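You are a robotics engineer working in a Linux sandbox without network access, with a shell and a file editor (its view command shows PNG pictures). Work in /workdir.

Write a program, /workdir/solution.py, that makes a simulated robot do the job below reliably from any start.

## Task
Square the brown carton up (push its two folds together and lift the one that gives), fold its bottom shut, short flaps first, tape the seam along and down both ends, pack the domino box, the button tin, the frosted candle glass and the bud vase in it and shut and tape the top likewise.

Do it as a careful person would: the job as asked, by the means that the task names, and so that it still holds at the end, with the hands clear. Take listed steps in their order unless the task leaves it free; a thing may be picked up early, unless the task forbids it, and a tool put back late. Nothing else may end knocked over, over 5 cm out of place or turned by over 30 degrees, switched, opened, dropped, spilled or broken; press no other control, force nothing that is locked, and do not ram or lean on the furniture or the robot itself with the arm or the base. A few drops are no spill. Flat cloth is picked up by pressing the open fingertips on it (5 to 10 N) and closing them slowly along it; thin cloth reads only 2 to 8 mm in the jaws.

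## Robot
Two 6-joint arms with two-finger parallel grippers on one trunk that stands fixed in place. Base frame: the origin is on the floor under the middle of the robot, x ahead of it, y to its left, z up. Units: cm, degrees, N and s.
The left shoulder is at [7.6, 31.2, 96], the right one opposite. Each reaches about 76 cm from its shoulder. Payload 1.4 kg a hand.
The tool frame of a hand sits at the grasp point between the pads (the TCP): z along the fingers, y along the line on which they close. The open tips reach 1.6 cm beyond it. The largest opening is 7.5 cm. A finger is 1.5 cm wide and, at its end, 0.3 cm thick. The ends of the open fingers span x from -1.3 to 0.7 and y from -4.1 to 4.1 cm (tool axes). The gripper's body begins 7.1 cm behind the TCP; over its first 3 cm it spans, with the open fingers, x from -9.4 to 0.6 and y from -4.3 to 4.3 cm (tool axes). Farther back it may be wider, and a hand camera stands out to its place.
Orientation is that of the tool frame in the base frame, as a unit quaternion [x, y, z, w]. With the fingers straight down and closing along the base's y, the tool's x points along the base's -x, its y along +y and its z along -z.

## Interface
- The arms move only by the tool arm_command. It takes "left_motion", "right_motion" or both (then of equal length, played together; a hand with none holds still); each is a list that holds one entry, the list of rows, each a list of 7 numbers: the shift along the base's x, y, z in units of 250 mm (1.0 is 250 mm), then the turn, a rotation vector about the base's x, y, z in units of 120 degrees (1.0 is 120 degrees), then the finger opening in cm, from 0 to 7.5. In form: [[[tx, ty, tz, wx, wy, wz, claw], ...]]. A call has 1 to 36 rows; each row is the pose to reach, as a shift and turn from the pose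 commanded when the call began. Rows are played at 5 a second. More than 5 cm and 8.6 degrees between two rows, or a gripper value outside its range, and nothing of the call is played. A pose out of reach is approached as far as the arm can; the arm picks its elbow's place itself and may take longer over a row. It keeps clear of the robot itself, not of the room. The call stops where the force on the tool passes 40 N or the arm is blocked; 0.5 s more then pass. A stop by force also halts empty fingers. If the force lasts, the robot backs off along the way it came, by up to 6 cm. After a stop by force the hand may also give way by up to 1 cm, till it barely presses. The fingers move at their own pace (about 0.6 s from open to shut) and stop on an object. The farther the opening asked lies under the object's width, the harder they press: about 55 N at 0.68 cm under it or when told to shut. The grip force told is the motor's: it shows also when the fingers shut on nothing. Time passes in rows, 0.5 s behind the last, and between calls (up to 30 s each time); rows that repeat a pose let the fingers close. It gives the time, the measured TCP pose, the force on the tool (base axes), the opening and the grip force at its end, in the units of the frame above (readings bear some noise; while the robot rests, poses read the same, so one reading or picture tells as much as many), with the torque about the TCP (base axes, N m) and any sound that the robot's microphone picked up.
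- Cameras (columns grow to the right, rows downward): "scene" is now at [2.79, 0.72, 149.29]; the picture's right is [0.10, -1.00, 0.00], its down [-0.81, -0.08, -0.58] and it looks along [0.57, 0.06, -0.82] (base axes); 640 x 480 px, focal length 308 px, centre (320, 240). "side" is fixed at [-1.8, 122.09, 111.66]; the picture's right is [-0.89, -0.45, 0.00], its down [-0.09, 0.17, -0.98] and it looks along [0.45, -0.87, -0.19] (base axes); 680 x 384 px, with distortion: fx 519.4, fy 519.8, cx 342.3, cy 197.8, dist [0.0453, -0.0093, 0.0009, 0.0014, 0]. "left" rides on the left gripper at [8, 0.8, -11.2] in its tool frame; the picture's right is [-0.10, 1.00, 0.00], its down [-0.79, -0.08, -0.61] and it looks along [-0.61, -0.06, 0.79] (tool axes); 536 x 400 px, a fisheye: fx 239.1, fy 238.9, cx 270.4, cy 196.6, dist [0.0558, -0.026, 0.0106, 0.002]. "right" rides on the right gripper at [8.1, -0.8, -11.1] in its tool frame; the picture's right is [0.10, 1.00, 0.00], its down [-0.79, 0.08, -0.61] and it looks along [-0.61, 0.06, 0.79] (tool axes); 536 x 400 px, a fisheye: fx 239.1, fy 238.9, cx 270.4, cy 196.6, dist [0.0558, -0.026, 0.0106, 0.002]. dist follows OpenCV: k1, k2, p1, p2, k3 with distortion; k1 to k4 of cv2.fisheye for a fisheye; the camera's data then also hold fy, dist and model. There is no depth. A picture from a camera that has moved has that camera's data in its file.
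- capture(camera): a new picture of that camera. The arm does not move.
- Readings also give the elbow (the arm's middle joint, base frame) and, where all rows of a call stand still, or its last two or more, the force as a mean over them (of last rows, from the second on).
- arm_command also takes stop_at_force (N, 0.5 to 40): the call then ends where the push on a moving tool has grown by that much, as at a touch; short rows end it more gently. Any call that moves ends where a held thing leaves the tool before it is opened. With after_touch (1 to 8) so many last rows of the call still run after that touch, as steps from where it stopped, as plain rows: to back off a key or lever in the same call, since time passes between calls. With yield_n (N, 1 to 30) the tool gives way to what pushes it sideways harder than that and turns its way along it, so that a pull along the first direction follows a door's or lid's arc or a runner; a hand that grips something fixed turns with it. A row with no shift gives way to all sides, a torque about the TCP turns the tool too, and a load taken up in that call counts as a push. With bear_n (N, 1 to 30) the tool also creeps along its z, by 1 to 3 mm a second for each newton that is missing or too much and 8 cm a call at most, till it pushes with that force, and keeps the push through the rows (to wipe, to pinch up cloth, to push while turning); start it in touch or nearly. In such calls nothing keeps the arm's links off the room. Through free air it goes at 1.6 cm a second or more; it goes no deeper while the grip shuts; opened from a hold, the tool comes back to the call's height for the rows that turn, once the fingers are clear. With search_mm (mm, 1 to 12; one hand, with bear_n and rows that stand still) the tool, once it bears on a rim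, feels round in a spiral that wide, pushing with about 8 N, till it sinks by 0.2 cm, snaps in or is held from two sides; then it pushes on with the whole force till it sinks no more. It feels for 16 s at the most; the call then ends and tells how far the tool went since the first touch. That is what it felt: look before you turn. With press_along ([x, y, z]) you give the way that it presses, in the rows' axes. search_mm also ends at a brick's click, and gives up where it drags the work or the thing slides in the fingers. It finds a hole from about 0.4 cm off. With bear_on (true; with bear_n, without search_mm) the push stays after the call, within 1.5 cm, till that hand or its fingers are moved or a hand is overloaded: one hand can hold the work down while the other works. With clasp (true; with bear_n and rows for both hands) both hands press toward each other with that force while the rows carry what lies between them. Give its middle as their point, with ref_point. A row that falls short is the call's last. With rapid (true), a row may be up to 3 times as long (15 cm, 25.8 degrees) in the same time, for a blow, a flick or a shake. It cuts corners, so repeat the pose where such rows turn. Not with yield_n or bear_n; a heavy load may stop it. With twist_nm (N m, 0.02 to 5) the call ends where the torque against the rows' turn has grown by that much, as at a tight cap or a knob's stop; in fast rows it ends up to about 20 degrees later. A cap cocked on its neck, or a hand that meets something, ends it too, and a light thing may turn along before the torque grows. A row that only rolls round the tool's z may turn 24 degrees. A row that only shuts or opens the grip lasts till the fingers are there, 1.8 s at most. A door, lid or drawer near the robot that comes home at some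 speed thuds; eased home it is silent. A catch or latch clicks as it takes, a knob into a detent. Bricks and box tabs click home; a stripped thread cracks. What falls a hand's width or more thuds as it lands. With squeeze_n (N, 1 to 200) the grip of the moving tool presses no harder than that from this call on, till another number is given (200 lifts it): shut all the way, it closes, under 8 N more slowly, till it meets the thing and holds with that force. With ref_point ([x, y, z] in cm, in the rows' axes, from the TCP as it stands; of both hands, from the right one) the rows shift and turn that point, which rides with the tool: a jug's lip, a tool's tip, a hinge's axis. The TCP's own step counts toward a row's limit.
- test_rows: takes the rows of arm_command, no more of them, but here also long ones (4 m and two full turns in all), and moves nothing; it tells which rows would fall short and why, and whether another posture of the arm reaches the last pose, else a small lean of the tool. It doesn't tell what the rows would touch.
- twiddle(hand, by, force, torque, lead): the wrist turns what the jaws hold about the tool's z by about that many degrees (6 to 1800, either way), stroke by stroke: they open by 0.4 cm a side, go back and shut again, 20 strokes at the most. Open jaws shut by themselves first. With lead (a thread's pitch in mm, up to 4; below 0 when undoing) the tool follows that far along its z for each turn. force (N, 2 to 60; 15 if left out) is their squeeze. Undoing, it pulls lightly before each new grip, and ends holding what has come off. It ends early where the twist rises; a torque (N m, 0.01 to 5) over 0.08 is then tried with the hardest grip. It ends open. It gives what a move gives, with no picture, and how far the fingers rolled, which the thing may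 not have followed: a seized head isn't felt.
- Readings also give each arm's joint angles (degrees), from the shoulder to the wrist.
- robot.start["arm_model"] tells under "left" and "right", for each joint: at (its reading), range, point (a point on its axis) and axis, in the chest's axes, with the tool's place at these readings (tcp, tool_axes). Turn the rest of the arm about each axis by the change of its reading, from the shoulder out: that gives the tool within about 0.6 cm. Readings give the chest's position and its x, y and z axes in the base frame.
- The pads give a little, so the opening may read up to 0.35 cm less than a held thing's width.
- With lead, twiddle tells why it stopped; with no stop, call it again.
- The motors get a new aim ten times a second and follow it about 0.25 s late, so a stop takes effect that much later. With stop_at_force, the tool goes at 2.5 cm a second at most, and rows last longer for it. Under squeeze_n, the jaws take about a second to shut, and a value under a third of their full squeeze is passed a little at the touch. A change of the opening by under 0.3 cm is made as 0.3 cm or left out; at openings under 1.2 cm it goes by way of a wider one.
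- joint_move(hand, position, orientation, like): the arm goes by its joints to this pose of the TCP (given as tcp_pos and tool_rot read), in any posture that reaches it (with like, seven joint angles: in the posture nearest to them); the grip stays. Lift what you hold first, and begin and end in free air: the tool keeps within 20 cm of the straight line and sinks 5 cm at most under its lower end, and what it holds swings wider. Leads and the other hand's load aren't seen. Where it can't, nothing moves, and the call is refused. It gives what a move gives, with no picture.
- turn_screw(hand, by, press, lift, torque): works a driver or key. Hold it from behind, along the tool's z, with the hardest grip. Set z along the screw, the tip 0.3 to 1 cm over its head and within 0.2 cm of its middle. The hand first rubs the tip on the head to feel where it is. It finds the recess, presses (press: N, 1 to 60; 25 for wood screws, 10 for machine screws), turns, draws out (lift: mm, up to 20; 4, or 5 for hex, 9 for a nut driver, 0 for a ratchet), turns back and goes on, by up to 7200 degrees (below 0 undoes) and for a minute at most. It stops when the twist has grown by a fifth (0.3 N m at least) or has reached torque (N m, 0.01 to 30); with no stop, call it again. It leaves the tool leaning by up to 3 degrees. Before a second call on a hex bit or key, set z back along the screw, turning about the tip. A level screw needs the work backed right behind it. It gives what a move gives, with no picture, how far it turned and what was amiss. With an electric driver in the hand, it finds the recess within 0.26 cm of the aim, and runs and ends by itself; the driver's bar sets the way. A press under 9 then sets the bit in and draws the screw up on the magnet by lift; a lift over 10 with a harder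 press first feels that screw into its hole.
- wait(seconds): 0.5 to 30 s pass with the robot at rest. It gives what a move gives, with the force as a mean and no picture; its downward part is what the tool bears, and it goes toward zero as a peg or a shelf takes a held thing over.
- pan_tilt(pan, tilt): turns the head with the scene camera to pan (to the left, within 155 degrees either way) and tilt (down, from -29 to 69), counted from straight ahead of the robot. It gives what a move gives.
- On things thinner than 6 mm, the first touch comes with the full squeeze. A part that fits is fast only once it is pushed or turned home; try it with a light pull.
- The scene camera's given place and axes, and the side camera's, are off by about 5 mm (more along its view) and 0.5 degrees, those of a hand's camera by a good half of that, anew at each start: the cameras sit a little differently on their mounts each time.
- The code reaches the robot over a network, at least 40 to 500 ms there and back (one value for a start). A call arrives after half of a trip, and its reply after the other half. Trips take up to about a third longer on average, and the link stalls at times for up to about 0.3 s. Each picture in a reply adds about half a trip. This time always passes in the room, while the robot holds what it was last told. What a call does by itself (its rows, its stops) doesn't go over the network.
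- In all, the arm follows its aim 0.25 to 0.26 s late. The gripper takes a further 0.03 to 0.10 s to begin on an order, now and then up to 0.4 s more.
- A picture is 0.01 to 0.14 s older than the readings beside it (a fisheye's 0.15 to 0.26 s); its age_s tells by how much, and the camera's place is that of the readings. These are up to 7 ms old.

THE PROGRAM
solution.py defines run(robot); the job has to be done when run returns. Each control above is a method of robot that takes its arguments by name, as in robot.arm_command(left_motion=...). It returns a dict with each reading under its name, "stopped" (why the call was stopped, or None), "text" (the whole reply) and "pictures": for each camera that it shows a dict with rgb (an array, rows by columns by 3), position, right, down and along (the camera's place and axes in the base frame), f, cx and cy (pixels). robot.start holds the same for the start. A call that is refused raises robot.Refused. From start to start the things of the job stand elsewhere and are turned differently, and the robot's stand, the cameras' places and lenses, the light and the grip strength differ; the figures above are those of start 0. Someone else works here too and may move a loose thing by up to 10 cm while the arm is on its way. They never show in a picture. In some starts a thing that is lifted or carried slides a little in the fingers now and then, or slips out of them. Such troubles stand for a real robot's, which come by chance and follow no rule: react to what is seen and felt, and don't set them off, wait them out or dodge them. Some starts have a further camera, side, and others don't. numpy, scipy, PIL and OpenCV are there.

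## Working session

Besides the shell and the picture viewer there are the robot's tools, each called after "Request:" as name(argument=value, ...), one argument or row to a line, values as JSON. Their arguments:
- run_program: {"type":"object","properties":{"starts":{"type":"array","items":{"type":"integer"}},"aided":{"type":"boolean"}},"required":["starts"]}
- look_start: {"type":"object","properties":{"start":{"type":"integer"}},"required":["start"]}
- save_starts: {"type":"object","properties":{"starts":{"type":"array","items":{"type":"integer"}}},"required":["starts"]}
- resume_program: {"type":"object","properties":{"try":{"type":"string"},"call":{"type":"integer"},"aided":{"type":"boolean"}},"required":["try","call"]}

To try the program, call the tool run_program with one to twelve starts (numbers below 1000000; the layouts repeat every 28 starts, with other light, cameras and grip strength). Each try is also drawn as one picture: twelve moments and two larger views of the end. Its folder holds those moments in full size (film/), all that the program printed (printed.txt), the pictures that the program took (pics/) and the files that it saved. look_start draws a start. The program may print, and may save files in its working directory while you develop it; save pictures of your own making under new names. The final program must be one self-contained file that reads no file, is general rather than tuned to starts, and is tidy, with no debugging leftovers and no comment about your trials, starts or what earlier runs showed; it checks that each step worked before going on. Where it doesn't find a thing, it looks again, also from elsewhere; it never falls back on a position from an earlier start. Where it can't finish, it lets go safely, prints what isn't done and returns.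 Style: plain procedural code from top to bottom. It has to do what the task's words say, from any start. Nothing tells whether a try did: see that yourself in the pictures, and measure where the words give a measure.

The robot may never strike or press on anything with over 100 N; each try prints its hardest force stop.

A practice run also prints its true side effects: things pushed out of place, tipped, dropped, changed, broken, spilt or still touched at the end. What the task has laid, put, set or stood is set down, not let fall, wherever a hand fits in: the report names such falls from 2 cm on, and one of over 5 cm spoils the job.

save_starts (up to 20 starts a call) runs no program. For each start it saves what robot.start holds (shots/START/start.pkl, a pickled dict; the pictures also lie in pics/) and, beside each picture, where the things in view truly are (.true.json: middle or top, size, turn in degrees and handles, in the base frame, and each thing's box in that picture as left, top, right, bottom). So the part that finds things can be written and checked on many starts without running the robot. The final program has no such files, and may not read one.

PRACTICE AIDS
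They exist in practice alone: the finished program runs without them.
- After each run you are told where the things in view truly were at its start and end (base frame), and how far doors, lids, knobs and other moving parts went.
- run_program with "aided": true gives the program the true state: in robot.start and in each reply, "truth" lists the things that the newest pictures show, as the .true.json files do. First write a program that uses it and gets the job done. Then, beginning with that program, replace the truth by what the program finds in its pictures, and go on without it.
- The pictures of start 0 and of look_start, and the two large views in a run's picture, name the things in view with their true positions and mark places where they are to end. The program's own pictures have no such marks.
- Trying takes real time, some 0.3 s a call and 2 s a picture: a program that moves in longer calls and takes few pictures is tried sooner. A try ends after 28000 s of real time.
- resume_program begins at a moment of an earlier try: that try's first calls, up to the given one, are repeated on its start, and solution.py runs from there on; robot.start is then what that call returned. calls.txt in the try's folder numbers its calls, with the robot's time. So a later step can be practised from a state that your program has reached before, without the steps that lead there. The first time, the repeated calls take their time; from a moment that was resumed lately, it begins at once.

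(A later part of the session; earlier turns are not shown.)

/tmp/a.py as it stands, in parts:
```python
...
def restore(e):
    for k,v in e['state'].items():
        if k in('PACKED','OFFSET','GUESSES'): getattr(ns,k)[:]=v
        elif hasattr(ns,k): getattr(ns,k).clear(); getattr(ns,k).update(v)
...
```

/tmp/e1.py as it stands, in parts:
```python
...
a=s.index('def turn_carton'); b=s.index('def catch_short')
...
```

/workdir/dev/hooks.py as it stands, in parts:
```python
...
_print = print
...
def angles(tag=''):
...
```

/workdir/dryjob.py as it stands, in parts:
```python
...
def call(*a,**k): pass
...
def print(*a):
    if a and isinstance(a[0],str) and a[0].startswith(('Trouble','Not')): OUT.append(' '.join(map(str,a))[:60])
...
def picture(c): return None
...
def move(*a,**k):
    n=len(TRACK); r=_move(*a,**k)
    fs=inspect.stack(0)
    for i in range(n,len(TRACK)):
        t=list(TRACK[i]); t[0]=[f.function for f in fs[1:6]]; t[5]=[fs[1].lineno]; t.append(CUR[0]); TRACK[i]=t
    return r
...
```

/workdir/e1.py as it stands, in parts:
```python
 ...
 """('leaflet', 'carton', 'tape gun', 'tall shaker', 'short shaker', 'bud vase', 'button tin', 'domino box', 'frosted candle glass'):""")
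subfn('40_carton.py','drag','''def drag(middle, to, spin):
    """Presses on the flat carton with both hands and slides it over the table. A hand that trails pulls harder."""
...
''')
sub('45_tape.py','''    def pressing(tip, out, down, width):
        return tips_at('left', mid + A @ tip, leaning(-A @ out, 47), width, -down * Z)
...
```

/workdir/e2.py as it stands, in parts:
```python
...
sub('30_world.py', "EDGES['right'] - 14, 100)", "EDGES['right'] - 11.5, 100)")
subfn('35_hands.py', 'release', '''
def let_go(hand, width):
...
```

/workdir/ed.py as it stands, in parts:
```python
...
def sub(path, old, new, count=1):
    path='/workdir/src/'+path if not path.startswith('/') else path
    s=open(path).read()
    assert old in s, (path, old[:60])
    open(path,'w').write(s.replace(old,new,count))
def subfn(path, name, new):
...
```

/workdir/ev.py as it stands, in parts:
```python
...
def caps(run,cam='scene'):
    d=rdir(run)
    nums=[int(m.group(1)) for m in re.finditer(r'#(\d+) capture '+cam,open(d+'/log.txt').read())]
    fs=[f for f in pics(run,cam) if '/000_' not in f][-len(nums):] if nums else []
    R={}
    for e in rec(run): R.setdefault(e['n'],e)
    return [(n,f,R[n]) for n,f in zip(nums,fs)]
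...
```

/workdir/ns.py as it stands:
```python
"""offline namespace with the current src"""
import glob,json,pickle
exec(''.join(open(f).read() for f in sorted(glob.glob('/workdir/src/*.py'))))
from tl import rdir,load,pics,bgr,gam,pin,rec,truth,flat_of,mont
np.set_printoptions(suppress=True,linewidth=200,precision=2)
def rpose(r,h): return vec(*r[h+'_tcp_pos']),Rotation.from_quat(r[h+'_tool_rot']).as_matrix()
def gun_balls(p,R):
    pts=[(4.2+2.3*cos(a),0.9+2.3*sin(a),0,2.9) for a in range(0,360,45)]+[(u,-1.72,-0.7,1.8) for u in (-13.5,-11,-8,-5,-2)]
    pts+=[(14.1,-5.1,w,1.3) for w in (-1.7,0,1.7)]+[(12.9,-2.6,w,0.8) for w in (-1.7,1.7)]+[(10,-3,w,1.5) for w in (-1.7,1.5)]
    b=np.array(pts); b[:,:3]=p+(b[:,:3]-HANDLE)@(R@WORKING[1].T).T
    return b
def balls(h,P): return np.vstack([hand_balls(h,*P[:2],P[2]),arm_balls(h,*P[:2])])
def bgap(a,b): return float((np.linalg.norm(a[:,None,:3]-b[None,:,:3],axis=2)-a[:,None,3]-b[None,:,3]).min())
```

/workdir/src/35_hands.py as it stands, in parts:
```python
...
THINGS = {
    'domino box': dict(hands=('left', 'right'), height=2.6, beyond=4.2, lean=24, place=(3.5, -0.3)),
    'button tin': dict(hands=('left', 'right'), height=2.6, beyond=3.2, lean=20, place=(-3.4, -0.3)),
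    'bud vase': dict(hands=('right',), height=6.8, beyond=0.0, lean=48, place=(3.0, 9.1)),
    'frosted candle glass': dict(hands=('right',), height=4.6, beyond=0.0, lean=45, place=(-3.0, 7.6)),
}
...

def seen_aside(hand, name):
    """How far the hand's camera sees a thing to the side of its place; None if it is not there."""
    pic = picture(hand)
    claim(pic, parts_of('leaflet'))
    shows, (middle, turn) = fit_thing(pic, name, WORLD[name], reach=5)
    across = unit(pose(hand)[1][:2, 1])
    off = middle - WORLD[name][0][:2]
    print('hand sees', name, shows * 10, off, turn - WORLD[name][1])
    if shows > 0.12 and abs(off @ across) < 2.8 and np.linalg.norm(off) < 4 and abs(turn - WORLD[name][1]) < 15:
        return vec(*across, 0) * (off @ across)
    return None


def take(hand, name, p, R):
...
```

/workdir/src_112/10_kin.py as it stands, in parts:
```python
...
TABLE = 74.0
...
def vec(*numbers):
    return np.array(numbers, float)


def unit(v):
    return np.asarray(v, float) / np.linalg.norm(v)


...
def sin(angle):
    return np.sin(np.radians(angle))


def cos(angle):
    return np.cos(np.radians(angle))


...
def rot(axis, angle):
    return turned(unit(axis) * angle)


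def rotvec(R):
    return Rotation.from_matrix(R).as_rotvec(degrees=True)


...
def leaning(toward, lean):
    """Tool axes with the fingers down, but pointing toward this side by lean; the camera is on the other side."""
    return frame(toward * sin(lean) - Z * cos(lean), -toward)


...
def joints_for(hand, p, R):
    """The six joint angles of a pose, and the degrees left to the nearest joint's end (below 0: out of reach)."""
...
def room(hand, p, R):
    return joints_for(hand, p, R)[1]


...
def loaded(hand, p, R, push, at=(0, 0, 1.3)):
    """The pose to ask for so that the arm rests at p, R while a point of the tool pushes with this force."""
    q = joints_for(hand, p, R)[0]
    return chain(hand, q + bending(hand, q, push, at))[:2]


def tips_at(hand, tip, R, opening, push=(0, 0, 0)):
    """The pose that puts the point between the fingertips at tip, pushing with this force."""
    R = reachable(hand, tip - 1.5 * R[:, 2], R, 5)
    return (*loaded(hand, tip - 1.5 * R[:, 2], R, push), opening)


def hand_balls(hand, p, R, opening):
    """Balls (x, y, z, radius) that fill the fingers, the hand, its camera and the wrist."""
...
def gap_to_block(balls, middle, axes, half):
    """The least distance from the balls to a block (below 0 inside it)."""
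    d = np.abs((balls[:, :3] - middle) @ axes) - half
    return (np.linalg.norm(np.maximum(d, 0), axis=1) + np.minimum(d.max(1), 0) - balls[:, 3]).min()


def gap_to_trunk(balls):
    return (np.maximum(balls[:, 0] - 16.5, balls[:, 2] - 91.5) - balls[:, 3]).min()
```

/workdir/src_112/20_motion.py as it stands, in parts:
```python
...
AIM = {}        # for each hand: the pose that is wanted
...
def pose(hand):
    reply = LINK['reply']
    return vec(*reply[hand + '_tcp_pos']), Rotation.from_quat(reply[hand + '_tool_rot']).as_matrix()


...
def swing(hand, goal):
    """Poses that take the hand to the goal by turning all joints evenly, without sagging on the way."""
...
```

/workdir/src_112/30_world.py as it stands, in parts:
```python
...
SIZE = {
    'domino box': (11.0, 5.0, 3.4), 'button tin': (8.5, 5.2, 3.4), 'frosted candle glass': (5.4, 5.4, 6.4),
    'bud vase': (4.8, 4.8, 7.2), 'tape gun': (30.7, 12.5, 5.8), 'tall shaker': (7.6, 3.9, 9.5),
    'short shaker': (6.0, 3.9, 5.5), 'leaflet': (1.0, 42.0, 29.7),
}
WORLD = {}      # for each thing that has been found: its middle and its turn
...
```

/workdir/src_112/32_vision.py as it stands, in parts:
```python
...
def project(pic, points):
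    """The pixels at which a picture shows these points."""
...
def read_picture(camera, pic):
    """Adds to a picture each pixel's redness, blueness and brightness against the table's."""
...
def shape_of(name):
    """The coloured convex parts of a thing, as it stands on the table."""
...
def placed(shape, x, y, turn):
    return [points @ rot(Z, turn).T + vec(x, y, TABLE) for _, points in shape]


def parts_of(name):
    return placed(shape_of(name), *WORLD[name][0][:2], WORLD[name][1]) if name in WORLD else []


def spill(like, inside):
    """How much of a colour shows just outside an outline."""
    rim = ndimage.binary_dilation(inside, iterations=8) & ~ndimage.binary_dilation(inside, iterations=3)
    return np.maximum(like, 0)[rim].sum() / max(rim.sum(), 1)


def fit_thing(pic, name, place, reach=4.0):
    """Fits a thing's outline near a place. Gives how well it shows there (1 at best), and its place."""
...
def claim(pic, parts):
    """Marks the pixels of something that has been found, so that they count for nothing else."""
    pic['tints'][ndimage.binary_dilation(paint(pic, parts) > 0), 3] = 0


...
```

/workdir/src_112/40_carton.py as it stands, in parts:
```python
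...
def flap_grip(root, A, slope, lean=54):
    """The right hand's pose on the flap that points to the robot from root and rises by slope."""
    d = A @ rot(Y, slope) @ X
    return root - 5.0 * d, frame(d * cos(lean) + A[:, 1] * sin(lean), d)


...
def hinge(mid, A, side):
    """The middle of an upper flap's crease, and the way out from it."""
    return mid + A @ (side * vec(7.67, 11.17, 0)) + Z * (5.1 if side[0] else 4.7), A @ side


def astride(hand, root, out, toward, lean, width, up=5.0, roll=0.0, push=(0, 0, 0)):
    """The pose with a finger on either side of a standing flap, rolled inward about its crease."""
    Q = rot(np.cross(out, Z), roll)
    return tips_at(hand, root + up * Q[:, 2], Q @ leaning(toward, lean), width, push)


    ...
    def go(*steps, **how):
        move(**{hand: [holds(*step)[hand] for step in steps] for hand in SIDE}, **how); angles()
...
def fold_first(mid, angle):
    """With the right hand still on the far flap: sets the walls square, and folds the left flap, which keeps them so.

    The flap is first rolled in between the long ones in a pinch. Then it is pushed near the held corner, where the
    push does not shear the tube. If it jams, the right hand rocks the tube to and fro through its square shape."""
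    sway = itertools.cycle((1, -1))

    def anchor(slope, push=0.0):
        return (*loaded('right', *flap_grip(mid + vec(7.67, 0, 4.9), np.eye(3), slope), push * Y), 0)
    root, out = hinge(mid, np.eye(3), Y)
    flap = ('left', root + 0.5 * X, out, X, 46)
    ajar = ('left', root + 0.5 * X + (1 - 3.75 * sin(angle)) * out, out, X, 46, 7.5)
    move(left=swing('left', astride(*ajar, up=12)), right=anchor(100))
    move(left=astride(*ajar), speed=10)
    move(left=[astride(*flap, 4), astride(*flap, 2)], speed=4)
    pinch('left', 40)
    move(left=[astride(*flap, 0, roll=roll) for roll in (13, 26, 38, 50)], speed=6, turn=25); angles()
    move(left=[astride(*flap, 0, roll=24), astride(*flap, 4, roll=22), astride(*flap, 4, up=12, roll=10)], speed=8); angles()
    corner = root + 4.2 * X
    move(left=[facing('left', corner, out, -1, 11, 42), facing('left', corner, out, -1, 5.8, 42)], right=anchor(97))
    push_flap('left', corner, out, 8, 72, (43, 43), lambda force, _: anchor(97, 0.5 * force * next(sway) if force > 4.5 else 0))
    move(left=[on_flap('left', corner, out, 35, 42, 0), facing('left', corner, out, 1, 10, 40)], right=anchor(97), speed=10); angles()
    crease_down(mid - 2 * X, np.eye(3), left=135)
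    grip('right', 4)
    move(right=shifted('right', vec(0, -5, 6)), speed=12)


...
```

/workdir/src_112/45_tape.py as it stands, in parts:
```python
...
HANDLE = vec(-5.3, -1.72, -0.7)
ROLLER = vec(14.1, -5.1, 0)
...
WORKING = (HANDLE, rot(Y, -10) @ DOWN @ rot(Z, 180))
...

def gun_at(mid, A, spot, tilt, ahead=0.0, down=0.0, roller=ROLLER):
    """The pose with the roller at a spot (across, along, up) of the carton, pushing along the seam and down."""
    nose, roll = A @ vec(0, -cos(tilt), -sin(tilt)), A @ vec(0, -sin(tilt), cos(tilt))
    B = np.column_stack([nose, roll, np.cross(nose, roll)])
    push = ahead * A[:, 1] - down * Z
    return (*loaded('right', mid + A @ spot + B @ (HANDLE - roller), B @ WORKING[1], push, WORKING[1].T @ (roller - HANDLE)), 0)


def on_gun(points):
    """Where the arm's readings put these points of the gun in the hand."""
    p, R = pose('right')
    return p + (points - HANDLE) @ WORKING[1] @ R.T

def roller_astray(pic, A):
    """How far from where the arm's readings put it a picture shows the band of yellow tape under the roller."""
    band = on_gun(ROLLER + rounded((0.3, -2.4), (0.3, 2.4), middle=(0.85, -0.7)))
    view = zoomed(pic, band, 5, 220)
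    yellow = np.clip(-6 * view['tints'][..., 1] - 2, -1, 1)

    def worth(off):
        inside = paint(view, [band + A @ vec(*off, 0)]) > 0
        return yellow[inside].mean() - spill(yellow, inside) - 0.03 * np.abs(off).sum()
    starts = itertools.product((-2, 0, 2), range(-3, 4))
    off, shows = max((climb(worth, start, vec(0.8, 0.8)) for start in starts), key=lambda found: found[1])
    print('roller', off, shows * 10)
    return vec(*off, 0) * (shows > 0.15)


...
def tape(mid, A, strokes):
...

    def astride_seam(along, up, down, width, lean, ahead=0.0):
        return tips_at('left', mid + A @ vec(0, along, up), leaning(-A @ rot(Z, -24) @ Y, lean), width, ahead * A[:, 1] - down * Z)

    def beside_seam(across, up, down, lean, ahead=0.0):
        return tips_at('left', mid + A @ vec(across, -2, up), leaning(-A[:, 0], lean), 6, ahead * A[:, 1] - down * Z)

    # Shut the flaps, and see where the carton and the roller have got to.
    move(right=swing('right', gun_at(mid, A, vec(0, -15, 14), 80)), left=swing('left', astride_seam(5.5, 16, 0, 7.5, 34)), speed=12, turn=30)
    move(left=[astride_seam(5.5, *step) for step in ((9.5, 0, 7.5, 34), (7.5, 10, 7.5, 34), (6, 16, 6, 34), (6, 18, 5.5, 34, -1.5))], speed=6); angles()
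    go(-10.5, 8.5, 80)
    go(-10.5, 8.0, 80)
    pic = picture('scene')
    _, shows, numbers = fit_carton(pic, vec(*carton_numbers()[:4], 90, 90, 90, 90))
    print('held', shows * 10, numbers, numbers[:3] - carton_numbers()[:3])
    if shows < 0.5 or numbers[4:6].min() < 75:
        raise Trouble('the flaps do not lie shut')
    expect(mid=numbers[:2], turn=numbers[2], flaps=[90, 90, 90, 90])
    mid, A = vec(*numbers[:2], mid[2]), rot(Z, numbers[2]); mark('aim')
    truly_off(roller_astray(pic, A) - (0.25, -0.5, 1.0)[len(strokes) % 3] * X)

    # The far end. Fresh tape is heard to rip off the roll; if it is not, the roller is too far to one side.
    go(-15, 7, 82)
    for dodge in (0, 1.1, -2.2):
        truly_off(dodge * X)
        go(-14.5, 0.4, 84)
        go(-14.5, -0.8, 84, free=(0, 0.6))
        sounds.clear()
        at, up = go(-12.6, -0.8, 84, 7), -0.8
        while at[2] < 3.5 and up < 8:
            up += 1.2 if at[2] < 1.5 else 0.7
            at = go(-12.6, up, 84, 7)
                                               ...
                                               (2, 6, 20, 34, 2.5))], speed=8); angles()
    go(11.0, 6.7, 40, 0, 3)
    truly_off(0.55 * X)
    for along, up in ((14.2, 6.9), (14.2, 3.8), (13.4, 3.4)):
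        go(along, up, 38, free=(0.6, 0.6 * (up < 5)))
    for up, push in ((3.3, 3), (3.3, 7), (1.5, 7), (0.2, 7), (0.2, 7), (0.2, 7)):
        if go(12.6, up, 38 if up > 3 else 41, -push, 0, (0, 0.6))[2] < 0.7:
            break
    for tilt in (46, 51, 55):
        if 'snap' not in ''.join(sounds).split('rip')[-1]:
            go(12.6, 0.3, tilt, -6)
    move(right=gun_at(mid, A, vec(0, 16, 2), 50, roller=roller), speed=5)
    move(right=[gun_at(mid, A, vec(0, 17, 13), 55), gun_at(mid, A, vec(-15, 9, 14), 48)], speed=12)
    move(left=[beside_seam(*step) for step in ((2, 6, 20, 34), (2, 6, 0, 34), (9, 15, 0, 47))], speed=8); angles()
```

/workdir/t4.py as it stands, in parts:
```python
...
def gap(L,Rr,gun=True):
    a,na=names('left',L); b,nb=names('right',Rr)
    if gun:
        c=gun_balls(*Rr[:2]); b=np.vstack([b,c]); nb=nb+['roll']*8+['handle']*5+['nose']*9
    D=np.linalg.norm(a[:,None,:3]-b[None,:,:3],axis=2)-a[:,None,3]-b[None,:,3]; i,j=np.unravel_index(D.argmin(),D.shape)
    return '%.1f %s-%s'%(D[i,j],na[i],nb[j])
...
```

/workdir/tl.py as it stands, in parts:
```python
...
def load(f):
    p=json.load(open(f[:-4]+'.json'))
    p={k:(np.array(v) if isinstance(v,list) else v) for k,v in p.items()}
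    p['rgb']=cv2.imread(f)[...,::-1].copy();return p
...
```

```bash
cd /workdir && awk '/^#485 /,/^#514 /' runs/112_start19/log.txt | grep -E '^#|vase c' | cut -c1-170; cat > hv.py <<'E'
import sys; from ev import *
run=sys.argv[1]; want=[int(a) for a in sys.argv[2:]]; out=[]
for cam in ('right','left'):
  for n,f,e in caps(run,cam):
    if n in want:
        raw=load(f); a=gam(bgr(raw['rgb']),0.8).copy(); restore(e); p=read_picture(cam,raw)
        for k,t in e['truth'].items():
            if k in THINGS:
                for part in placed(shape_of(k),*t['centre'][:2],t['yaw']):
                    h=cv2.convexHull(project(p,part).astype(np.int32)); cv2.polylines(a,[h],True,(0,255,0))
        out.append(a)
cv2.imwrite('v/a.png',np.hstack(out))
E
./py hv.py 112_start19 487 493 501 509
```

```text
#485 capture scene
#486 t=878 | R [ 66.8 -13.2  83.6] e[-0.  -0.1 -0.6] r[-0.  1.  0.] F[-0. -0.  1.] g7.48  
#487 capture right
#488 t=882 | L [ 28.9  42.  103.8] e[ 0.   0.1 -0.2] r[0. 0. 0.] F[-0. -0.  1.] g7.47 | R [ 58.7 -16.3 104.5] e[-0.2  0.1  0.5] r[ 0. -1.  0.] F[ 1.  0. -1.] g7.48  
#489 t=886 | L [ 29.7  42.  105.9] e[-0.3  0.  -0.1] r[-0.  1.  0.] F[ 1. -0.  0.] g7.47 | R [ 29.7 -41.9 106.2] e[-0.3  0.1  0.1] r[ 0.  1. -0.] F[ 1. -0. -1.] g7.48  
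#490 capture scene
#491 capture scene
#492 t=890 | R [ 66.5 -13.4  83.2] e[-0.3 -0.3 -1. ] r[-0.  1.  0.] F[-0. -0.  1.] g7.48  
#493 capture right
#494 t=892 | R [ 66.4 -12.8  81.1] e[ 0.  -0.1  0.3] r[-0. -0. -0.] F[ 0.  1. -1.] g7.48  
#495 t=895 | R [ 67.2 -12.2  81.7] e[0.8 0.5 0.9] r[ 2. -2.  0.] F[-1. -1. -0.] g3.33  
    bud vase c=[67.3, -12.4, 77.9] y=-130.0 t=12
#496 t=899 | L [ 28.9  42.1 103.9] e[-0.   0.1 -0.1] r[0. 0. 0.] F[ 0. -0.  1.] g7.47 | R [ 61.1 -15.  103.7] e[ 0.  -0.  -0.3] r[0. 0. 0.] F[-0. -0.  0.] g5.50  
#497 t=902 | L [ 29.7  42.  105.9] e[-0.3  0.  -0.1] r[-0.  1.  0.] F[ 0. -0.  0.] g7.47 | R [ 29.7 -41.7 106.1] e[-0.3  0.3  0.1] r[0. 0. 0.] F[ 1. -0. -1.] g7.50  
#498 capture scene
#499 capture scene
#500 t=907 | R [ 67.1 -13.4  83.4] e[-0.1 -0.1 -0.8] r[-0.  1.  0.] F[-1. -1.  1.] g7.50  
#501 capture right
#502 t=909 | R [ 67.  -13.4  80.4] e[-0.2 -0.1 -0.4] r[0. 1. 0.] F[-0. -0.  0.] g7.50  
#503 t=911 | R [ 67.  -13.2  80.2] e[-0.2  0.1 -0.6] r[ 0.  0. -0.] F[-1. -1.  1.] g4.60  
    bud vase c=[67.2, -13.2, 77.6] y=-125.0 t=0
#504 t=916 | L [ 29.   42.1 103.9] e[ 0.   0.1 -0.1] r[0. 0. 0.] F[-0. -0.  1.] g7.47 | R [ 59.  -16.2 104.5] e[0.  0.2 0.5] r[ 0. -1.  0.] F[ 0.  0. -1.] g6.79  
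#505 t=919 | L [ 29.8  42.1 106. ] e[-0.2  0.1 -0. ] r[0. 1. 0.] F[ 1. -0. -0.] g7.47 | R [ 29.7 -41.8 106.3] e[-0.3  0.2  0.3] r[0. 0. 0.] F[ 1. -0. -2.] g7.50  
#506 capture scene
#507 capture scene
#508 t=924 | R [ 67.  -13.8  82.6] e[-0.7 -0.2 -1.6] r[-0.  2. -0.] F[-1. -1.  2.] g7.50  
#509 capture right
#510 t=926 | R [ 67.5 -13.7  80.7] e[-0.1 -0.1 -0.1] r[-0.  0.  0.] F[0. 0. 0.] g7.50  
#511 t=929 | R [ 68.6 -12.8  82. ] e[1.  0.8 1.2] r[ 2. -3.  1.] F[-1. -2. -1.] g3.01  
    bud vase c=[68.4, -13.0, 77.9] y=-128.0 t=11
#512 t=930 | R [ 67.8 -13.4  84.3] e[0.2 0.2 0.5] r[ 1. -1. -0.] F[-0. -0. -1.] g2.85  
#513 t=932 | R [ 61.  -15.2 102.2] e[0.1 0.2 1.2] r[ 0. -2.  0.] F[ 1.  1. -2.] g2.85  
#514 t=934 | R [ 43.1  -1.3 100.5] e[-0.2  0.2  0.2] r[0. 0. 0.] F[ 0.  0. -0.] g2.83  
```

View /workdir/v/a.png

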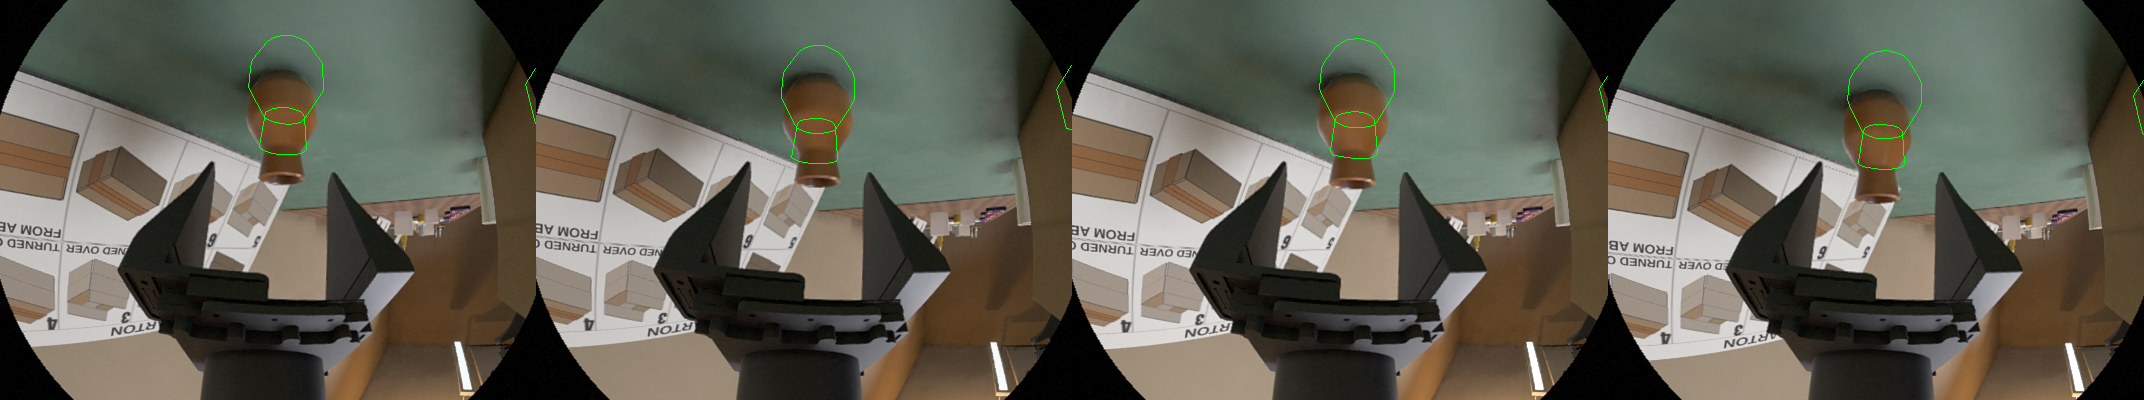

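```bash
cd /workdir
cat > t11.py <<'E'
from ev import *
for fx,fy in ((42,-3.5),(42.5,-5),(44.5,-3.5),(44.5,-5)):
    mid=vec(fx,fy,TABLE+12.6); o=[]
    for roll,slope in ((0,96),(-20,106),(-32,112),(-36,118)):
        L=astride('left', mid + vec(-7.67, 6, 5.1), -X, -Y, 42, 0, 4.5, roll)
        Rr=(*flap_grip(mid + vec(7.67,0,4.9), np.eye(3), slope),0)
        Lp=tips_at('left', mid + vec(-7.67, 6, 5.1)+4.5*rot(np.cross(-X,Z),roll)[:,2], rot(np.cross(-X,Z),roll)@leaning(-Y,42),0)
        R0=rot(np.cross(-X,Z),roll)@leaning(-Y,42)
        o.append('L %.0f (dev %.0f) trunk %.1f R %.0f'%(room('left',*L[:2]),np.linalg.norm(rotvec(L[1]@R0.T)),gap_to_trunk(hand_balls('left',*L)),room('right',*Rr[:2])))
    print(fx,fy,' | '.join(o))
E
./py t11.py
```

```text
42 -3.5 L 45 (dev 0) trunk 13.4 R 26 | L 52 (dev 0) trunk 9.6 R -14 | L 40 (dev 0) trunk 7.7 R -31 | L 36 (dev 0) trunk 7.2 R -48
42.5 -5 L 45 (dev 0) trunk 13.9 R 23 | L 54 (dev 0) trunk 10.1 R -17 | L 43 (dev 0) trunk 8.2 R -34 | L 39 (dev 0) trunk 7.6 R -52
44.5 -3.5 L 42 (dev 0) trunk 15.9 R 12 | L 56 (dev 0) trunk 11.3 R -33 | L 43 (dev 0) trunk 9.2 R -51 | L 40 (dev 0) trunk 8.5 R -69
44.5 -5 L 43 (dev 0) trunk 15.9 R 13 | L 58 (dev 0) trunk 11.3 R -32 | L 45 (dev 0) trunk 9.2 R -50 | L 41 (dev 0) trunk 8.5 R -68
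```

```bash
cd /workdir && cat > t6.py <<'E'
exec(open('/workdir/t4.py').read().split("if __name__")[0])
for fy,fx in ((-3.5,42),(-5,44.5)):
    mid=vec(fx,fy,TABLE+12.6); root,out=hinge(mid,np.eye(3),Y)
    for dx,lean,slope,rl,top in ((0.5,44,100,50,50),(0.5,46,100,54,50),(0.5,46,97,54,50),(0.5,42,97,54,44),(1.5,44,97,54,44),(1.5,46,97,54,44),(2.5,46,97,54,44),(2.5,50,97,54,44),(2.5,50,97,54,50),(1.5,42,97,54,40)):
        Rr=(*flap_grip(mid+vec(7.67,0,4.9),np.eye(3),slope,rl),0)
        L=astride('left',root+dx*X,out,X,lean,0,roll=top)
        plate=min((L[0]+L[1]@vec(0.6,y,-8.8))[0] for y in (-4.3,4.3))-fx
        _print(fx,fy,'dx',dx,'lean',lean,slope,rl,top,'R rm %.0f'%room('right',*Rr[:2]),gap(L,Rr,False),'rm %.0f'%room('left',*L[:2]),'plate x %.1f'%plate, 'trunk %.1f'%gap_to_trunk(hand_balls('left',*L)))
E
./py t6.py
```

```text
42 -3.5 dx 0.5 lean 44 100 50 50 R rm 10 1.6 fore-fore rm 6 plate x -7.1 trunk 8.8
42 -3.5 dx 0.5 lean 46 100 54 50 R rm 18 2.9 wrist-fore rm 12 plate x -7.3 trunk 8.7
42 -3.5 dx 0.5 lean 46 97 54 50 R rm 24 3.2 fore-fore rm 12 plate x -7.3 trunk 8.7
42 -3.5 dx 0.5 lean 42 97 54 44 R rm 24 2.1 wrist-fore rm 10 plate x -6.8 trunk 9.0
42 -3.5 dx 1.5 lean 44 97 54 44 R rm 24 2.0 wrist-fore rm 15 plate x -6.1 trunk 9.8
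42 -3.5 dx 1.5 lean 46 97 54 44 R rm 24 2.0 wrist-fore rm 21 plate x -6.3 trunk 9.7
42 -3.5 dx 2.5 lean 46 97 54 44 R rm 24 1.7 wrist-fore rm 22 plate x -5.3 trunk 10.7
42 -3.5 dx 2.5 lean 50 97 54 44 R rm 24 1.9 wrist-fore rm 26 plate x -5.8 trunk 10.5
42 -3.5 dx 2.5 lean 50 97 54 50 R rm 24 3.0 wrist-fore rm 23 plate x -5.8 trunk 10.5
42 -3.5 dx 1.5 lean 42 97 54 40 R rm 24 1.1 wrist-fore rm 16 plate x -5.8 trunk 10.0
44.5 -5 dx 0.5 lean 44 100 50 50 R rm -21 -1.6 wrist-fore rm 6 plate x -7.3 trunk 11.3
44.5 -5 dx 0.5 lean 46 100 54 50 R rm -14 -1.4 wrist-fore rm 7 plate x -7.3 trunk 11.2
44.5 -5 dx 0.5 lean 46 97 54 50 R rm 9 1.3 wrist-fore rm 7 plate x -7.3 trunk 11.2
44.5 -5 dx 0.5 lean 42 97 54 44 R rm 9 -0.2 wrist-fore rm 9 plate x -7.0 trunk 11.4
44.5 -5 dx 1.5 lean 44 97 54 44 R rm 9 -0.2 wrist-fore rm 11 plate x -6.1 trunk 12.3
44.5 -5 dx 1.5 lean 46 97 54 44 R rm 9 -0.2 wrist-fore rm 17 plate x -6.3 trunk 12.2
44.5 -5 dx 2.5 lean 46 97 54 44 R rm 9 -0.2 wrist-fore rm 17 plate x -5.3 trunk 13.2
44.5 -5 dx 2.5 lean 50 97 54 44 R rm 9 -0.1 wrist-fore rm 27 plate x -5.8 trunk 13.0
44.5 -5 dx 2.5 lean 50 97 54 50 R rm 9 0.7 wrist-fore rm 23 plate x -5.8 trunk 13.0
44.5 -5 dx 1.5 lean 42 97 54 40 R rm 9 -0.4 wrist-fore rm 11 plate x -5.8 trunk 12.5
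```

```bash
cd /workdir && cat > t6.py <<'E'
exec(open('/workdir/t4.py').read().split("if __name__")[0])
def flapgap(B,mid,tilt,out):
    T=rot(Y,tilt); piv=mid+vec(7.67,0,-12.6)
    root=piv+T@(mid+vec(-7.67,0,5.1)-piv); Q=T@rot(Y,-out)
    return gap_to_block(B,root+3.75*Q[:,2],Q,vec(0.17,10.8,3.75))
for fy,fx in ((-3.5,42),(-5,44.5)):
    mid=vec(fx,fy,TABLE+12.6); root,out=hinge(mid,np.eye(3),Y)
    for dx,lean,top,up in ((0.5,44,50,5),(0.5,46,50,5),(2.5,50,50,5),(2.5,50,42,5),(2.5,46,44,5),(2.5,46,50,5),(3.5,50,44,5),(3.5,47,44,5.5),(4,50,46,5.5),(4,46,46,5)):
        Rr=(*flap_grip(mid+vec(7.67,0,4.9),np.eye(3),97,54),0)
        Ls=[astride('left',root+dx*X,out,X,lean,0,up,roll=r) for r in np.linspace(0,top,6)]
        o=['%.1f'%min(flapgap(hand_balls('left',*L),mid,t,a) for L in Ls) for t,a in ((0,0),(4,0),(7,0),(4,10))]
        _print(fx,fy,'dx',dx,'lean',lean,top,up,min(gap(L,Rr,False) for L in Ls[3:]),gap(Ls[0],Rr,False),'rm %.0f'%min(room('left',*L[:2]) for L in Ls),'flap',*o)
E
./py t6.py
```

```text
42 -3.5 dx 0.5 lean 44 50 5 1.6 wrist-fore 9.1 plate-plate rm 6 flap 0.6 -1.1 -1.6 -0.3
42 -3.5 dx 0.5 lean 46 50 5 1.7 wrist-fore 9.3 plate-plate rm 12 flap 0.4 -1.1 -1.5 -0.6
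42 -3.5 dx 2.5 lean 50 50 5 1.8 wrist-fore 8.7 plate-plate rm 23 flap 0.4 -0.8 -2.0 -0.2
42 -3.5 dx 2.5 lean 50 42 5 1.8 wrist-fore 8.7 plate-plate rm 28 flap 1.3 0.1 -1.1 0.9
42 -3.5 dx 2.5 lean 46 44 5 1.2 wrist-fore 8.3 plate-plate rm 22 flap 1.2 0.6 -0.8 0.7
42 -3.5 dx 2.5 lean 46 50 5 1.2 wrist-fore 8.3 plate-plate rm 14 flap 0.5 -0.1 -1.5 0.1
42 -3.5 dx 3.5 lean 50 44 5 1.6 wrist-fore 8.2 plate-plate rm 27 flap 0.4 0.8 -0.5 -0.0
42 -3.5 dx 3.5 lean 47 44 5.5 0.7 wrist-fore 8.0 plate-finger rm 23 flap 0.9 1.1 0.1 0.4
42 -3.5 dx 4 lean 50 46 5.5 0.9 wrist-fore 8.1 plate-plate rm 25 flap 0.1 0.6 -0.3 -0.1
42 -3.5 dx 4 lean 46 46 5 0.8 wrist-fore 7.5 plate-finger rm 20 flap 0.3 0.3 0.2 -0.3
44.5 -5 dx 0.5 lean 44 50 5 -0.4 wrist-fore 9.1 plate-plate rm 6 flap 0.4 -1.1 -1.5 -0.5
44.5 -5 dx 0.5 lean 46 50 5 -0.2 wrist-fore 9.3 plate-plate rm 7 flap 0.4 -1.1 -1.5 -0.6
44.5 -5 dx 2.5 lean 50 50 5 0.0 wrist-fore 8.7 plate-plate rm 23 flap 0.4 -0.8 -2.0 -0.2
44.5 -5 dx 2.5 lean 50 42 5 -0.1 wrist-fore 8.7 plate-plate rm 28 flap 1.3 0.1 -1.1 0.9
44.5 -5 dx 2.5 lean 46 44 5 -0.2 wrist-fore 8.3 plate-plate rm 17 flap 1.2 0.6 -0.8 0.7
44.5 -5 dx 2.5 lean 46 50 5 -0.3 wrist-fore 8.3 plate-plate rm 8 flap 0.5 -0.1 -1.5 0.1
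44.5 -5 dx 3.5 lean 50 44 5 -0.1 wrist-fore 8.2 plate-plate rm 27 flap 0.4 0.8 -0.5 -0.0
44.5 -5 dx 3.5 lean 47 44 5.5 -0.4 wrist-fore 8.0 plate-finger rm 19 flap 0.9 1.1 0.1 0.4
44.5 -5 dx 4 lean 50 46 5.5 -0.1 wrist-fore 8.1 plate-plate rm 26 flap 0.1 0.6 -0.3 -0.1
44.5 -5 dx 4 lean 46 46 5 -0.4 wrist-fore 7.5 plate-finger rm 14 flap 0.3 0.3 0.2 -0.3
```

```bash
cd /workdir && cat > e_tmp.py <<'E'
from ed import *
sub('40_carton.py', """    flap = ('left', root + 0.5 * X, out, X, 46)
    ajar = ('left', root + 0.5 * X + (1 - 3.75 * sin(angle)) * out, out, X, 46, 7.5)
    move(left=swing('left', astride(*ajar, up=12)), right=anchor(100))""", """    flap = ('left', root + 2.8 * X, out, X, 50)
    ajar = ('left', root + 2.8 * X + (1 - 3.75 * sin(angle)) * out, out, X, 50, 7.5)
    move(left=swing('left', astride(*ajar, up=12)), right=anchor(99))""")
sub('40_carton.py', """    move(left=[astride(*flap, 0, roll=roll) for roll in (13, 26, 38, 50)], speed=6, turn=25); angles()
    move(left=[astride(*flap, 0, roll=24), astride(*flap, 4, roll=22), astride(*flap, 4, up=12, roll=10)], speed=8); angles()
""", """    for roll in (16, 26, 35, 43):
        move(left=astride(*flap, 0, roll=roll), speed=6, turn=25); angles()
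        if np.linalg.norm(rotvec(pose('left')[1] @ AIM['left'][1].T)) > 4.5:
            break
    move(left=[astride(*flap, width, up, 0.45 * roll) for width, up in ((0, 5), (4, 5), (4, 12))], speed=8); angles()
""")
subfn('45_tape.py', 'gun_at', '''def gun_at(mid, A, spot, tilt, ahead=0.0, down=0.0, roller=ROLLER):
    """The pose with the roller at a spot (across, along, up) of the carton, pushing along the seam and down.

    Where the arm would be nearly stretched, the gun is tilted less."""
    for slope in tilt - np.arange(11):
        nose, roll = A @ vec(0, -cos(slope), -sin(slope)), A @ vec(0, -sin(slope), cos(slope))
        B = np.column_stack([nose, roll, np.cross(nose, roll)])
        p, R = mid + A @ spot + B @ (HANDLE - roller), B @ WORKING[1]
        if joints_for('right', p, R)[0][2] > 48:
            break
    return (*loaded('right', p, R, ahead * A[:, 1] - down * Z, WORKING[1].T @ (roller - HANDLE)), 0)
''')
sub('45_tape.py', """        return yellow[inside].mean() - spill(yellow, inside) - 0.03 * np.abs(off).sum()
""", """        return yellow[inside].sum() / max(inside.sum(), 1) - spill(yellow, inside) - 0.003 * np.linalg.norm(off) ** 3
""")
sub('45_tape.py', "    return vec(*off, 0) * (shows > 0.15)", "    return vec(*off, 0) * (shows > 0.1)")
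sub('45_tape.py', """    move(right=swing('right', gun_at(mid, A, vec(0, -15, 14), 80)), left=swing('left', astride_seam(5.5, 16, 0, 7.5, 34)), speed=12, turn=30)
""", """    move(left=swing('left', astride_seam(5.5, 16, 0, 7.5, 34)))
""")
sub('45_tape.py', """    go(-10.5, 8.5, 80)
    go(-10.5, 8.0, 80)
    pic = picture('scene')
""", """    move(right=swing('right', gun_at(mid, A, vec(-13, -12, 12), 72)), speed=12, turn=30)
    move(right=gun_at(mid, A, vec(-6, -12, 9.5), 78), speed=5)
    call('wait', seconds=1)
    pic = picture('scene')
""")
sub('45_tape.py', "    go(-15, 7, 82)\n", "    go(-15, 8, 78)\n")
sub('45_tape.py', """    for tilt in (46, 51, 55):
        if 'snap' not in ''.join(sounds).split('rip')[-1]:
            go(12.6, 0.3, tilt, -6)
""", """    for tilt, push in ((46, 6), (51, 4.5), (55, 3)):
        if 'snap' not in ''.join(sounds).split('rip')[-1]:
            go(12.6, 0.3, tilt, -push)
""")
subfn('35_hands.py', 'seen_aside', '''def seen_aside(hand, name):
    """How far the hand's camera sees a thing off its place, square to the line of sight; None if it is not there."""
    pic = picture(hand)
    claim(pic, parts_of('leaflet'))
    shows, (middle, turn) = fit_thing(pic, name, WORLD[name], reach=5)
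    off = vec(*(middle - WORLD[name][0][:2]), 0)
    sight = unit(vec(*middle, TABLE + SIZE[name][2] / 2) - pic['position'])
    aside = unit(pose(hand)[1][:, 1] * vec(1, 1, 0))
    aside = aside * (off @ aside) if name == 'tape gun' else off - sight * (off @ sight)
    print('hand sees', name, shows * 10, off, turn - WORLD[name][1], aside)
    there = shows > 0.12 and np.linalg.norm(aside) < 2.8 and np.linalg.norm(off) < 5.5 and abs(turn - WORLD[name][1]) < 16
    return aside if there else None
''')
E
python e_tmp.py && ./py dryjob.py 19 15 7 2>&1 | cut -c1-300
```

```text
19 (15, -10) ok 5s drag se:butt | dev/put_in@1467 -21.0
15 (5, 0) ok 6s se:butt se:bud  se:fros drag | tall shak/square_up@875 1.3
7 (15, -10) ok 18s se:domi se:fros drag draw:butt se:bud  se:butt | carton/take@778 -0.6, carton/shift@756 -0.1
```

```bash
cd /workdir && cat > t12.py <<'E'
from ev import *
cam=vec(2.8,0.7,149.3)
def sight(B,pt):
    d=unit(pt-cam); r=B[:,:3]-cam; t=r@d; m=t<np.linalg.norm(pt-cam)-1
    dist=np.linalg.norm(r-t[:,None]*d,axis=1)-B[:,3]
    return (dist*np.linalg.norm(pt-cam)/t)[m].min()
cases=[((46,0),76,12.6),((46,1.4),82,12.6),((48,-5.5),70.5,12.6),((46,-6.5),74,12.6),((43.1,2),78,5.2),((48,-5),72,5.2),((48,2),78,5.2)]
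for spot,tilt in (((0,-10.5,8),80),((-6,-12,9.5),78),((-8.5,-12,9.5),78),((-8.5,-12,7.5),76),((-11,-12,8),74),((-8.5,-14,9.5),72)):
  o=[]
  for m,turn,h in cases:
    mid=vec(*m,TABLE+h); A=rot(Z,turn)
    L=tips_at('left', mid + A @ vec(0, 5.5, 6), leaning(-A @ rot(Z, -24) @ Y, 34), 5.5)
    G=gun_at(mid,A,vec(*spot),tilt); pt=mid+A@vec(*spot)
    o.append('%4.1f/%4.1f'%(sight(balls('left',L),pt),sight(balls('right',(*G[:2],2)),pt)))
  print(spot,tilt,' '.join(o))
E
./py t12.py
```

```text
(0, -10.5, 8) 80 -0.3/14.8 -2.1/14.9  0.5/15.2 -2.0/15.0 -2.2/13.0 -1.6/13.9 -0.9/13.7
(-6, -12, 9.5) 78  4.6/14.7  2.1/14.8  4.9/15.0  1.6/14.9  4.1/13.0  3.9/13.7  4.8/13.6
(-8.5, -12, 9.5) 78  7.1/14.7  4.6/14.8  7.3/15.0  4.1/14.9  6.5/13.0  6.4/13.8  7.3/13.6
(-8.5, -12, 7.5) 76  7.3/13.8  4.9/13.9  6.8/14.1  4.5/14.0  6.5/12.0  6.6/12.8  7.5/12.7
(-11, -12, 8) 74  9.3/13.3  7.3/13.4  8.8/13.6  6.8/13.5  9.0/11.4  9.0/12.3  9.9/12.1
(-8.5, -14, 9.5) 72  7.2/13.2  4.6/13.3  7.3/13.5  4.0/13.4  7.0/11.3  6.6/12.1  7.6/12.0
```

```bash
cd /workdir && cat > e_tmp.py <<'E'
from ed import *
sub('45_tape.py', """vec(-13, -12, 12), 72)), speed=12, turn=30)
    move(right=gun_at(mid, A, vec(-6, -12, 9.5), 78), speed=5)""", """vec(-14, -12, 12), 72)), speed=12, turn=30)
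    move(right=gun_at(mid, A, vec(-8.5, -12, 9), 77), speed=5)""")
E
python e_tmp.py && ./py dryjob.py 0 3 21 2>&1 | cut -c1-300; python build.py dev/main.py
```

```text
0 (15, -5) ok 4s se:bud  se:fros drag se:butt | 
3 (0, 0) ok 6s se:domi se:bud  se:fros drag | 
21 (0, 0) ok 8s se:domi se:butt se:bud  se:fros drag | tall shak/take@783 1.4
```

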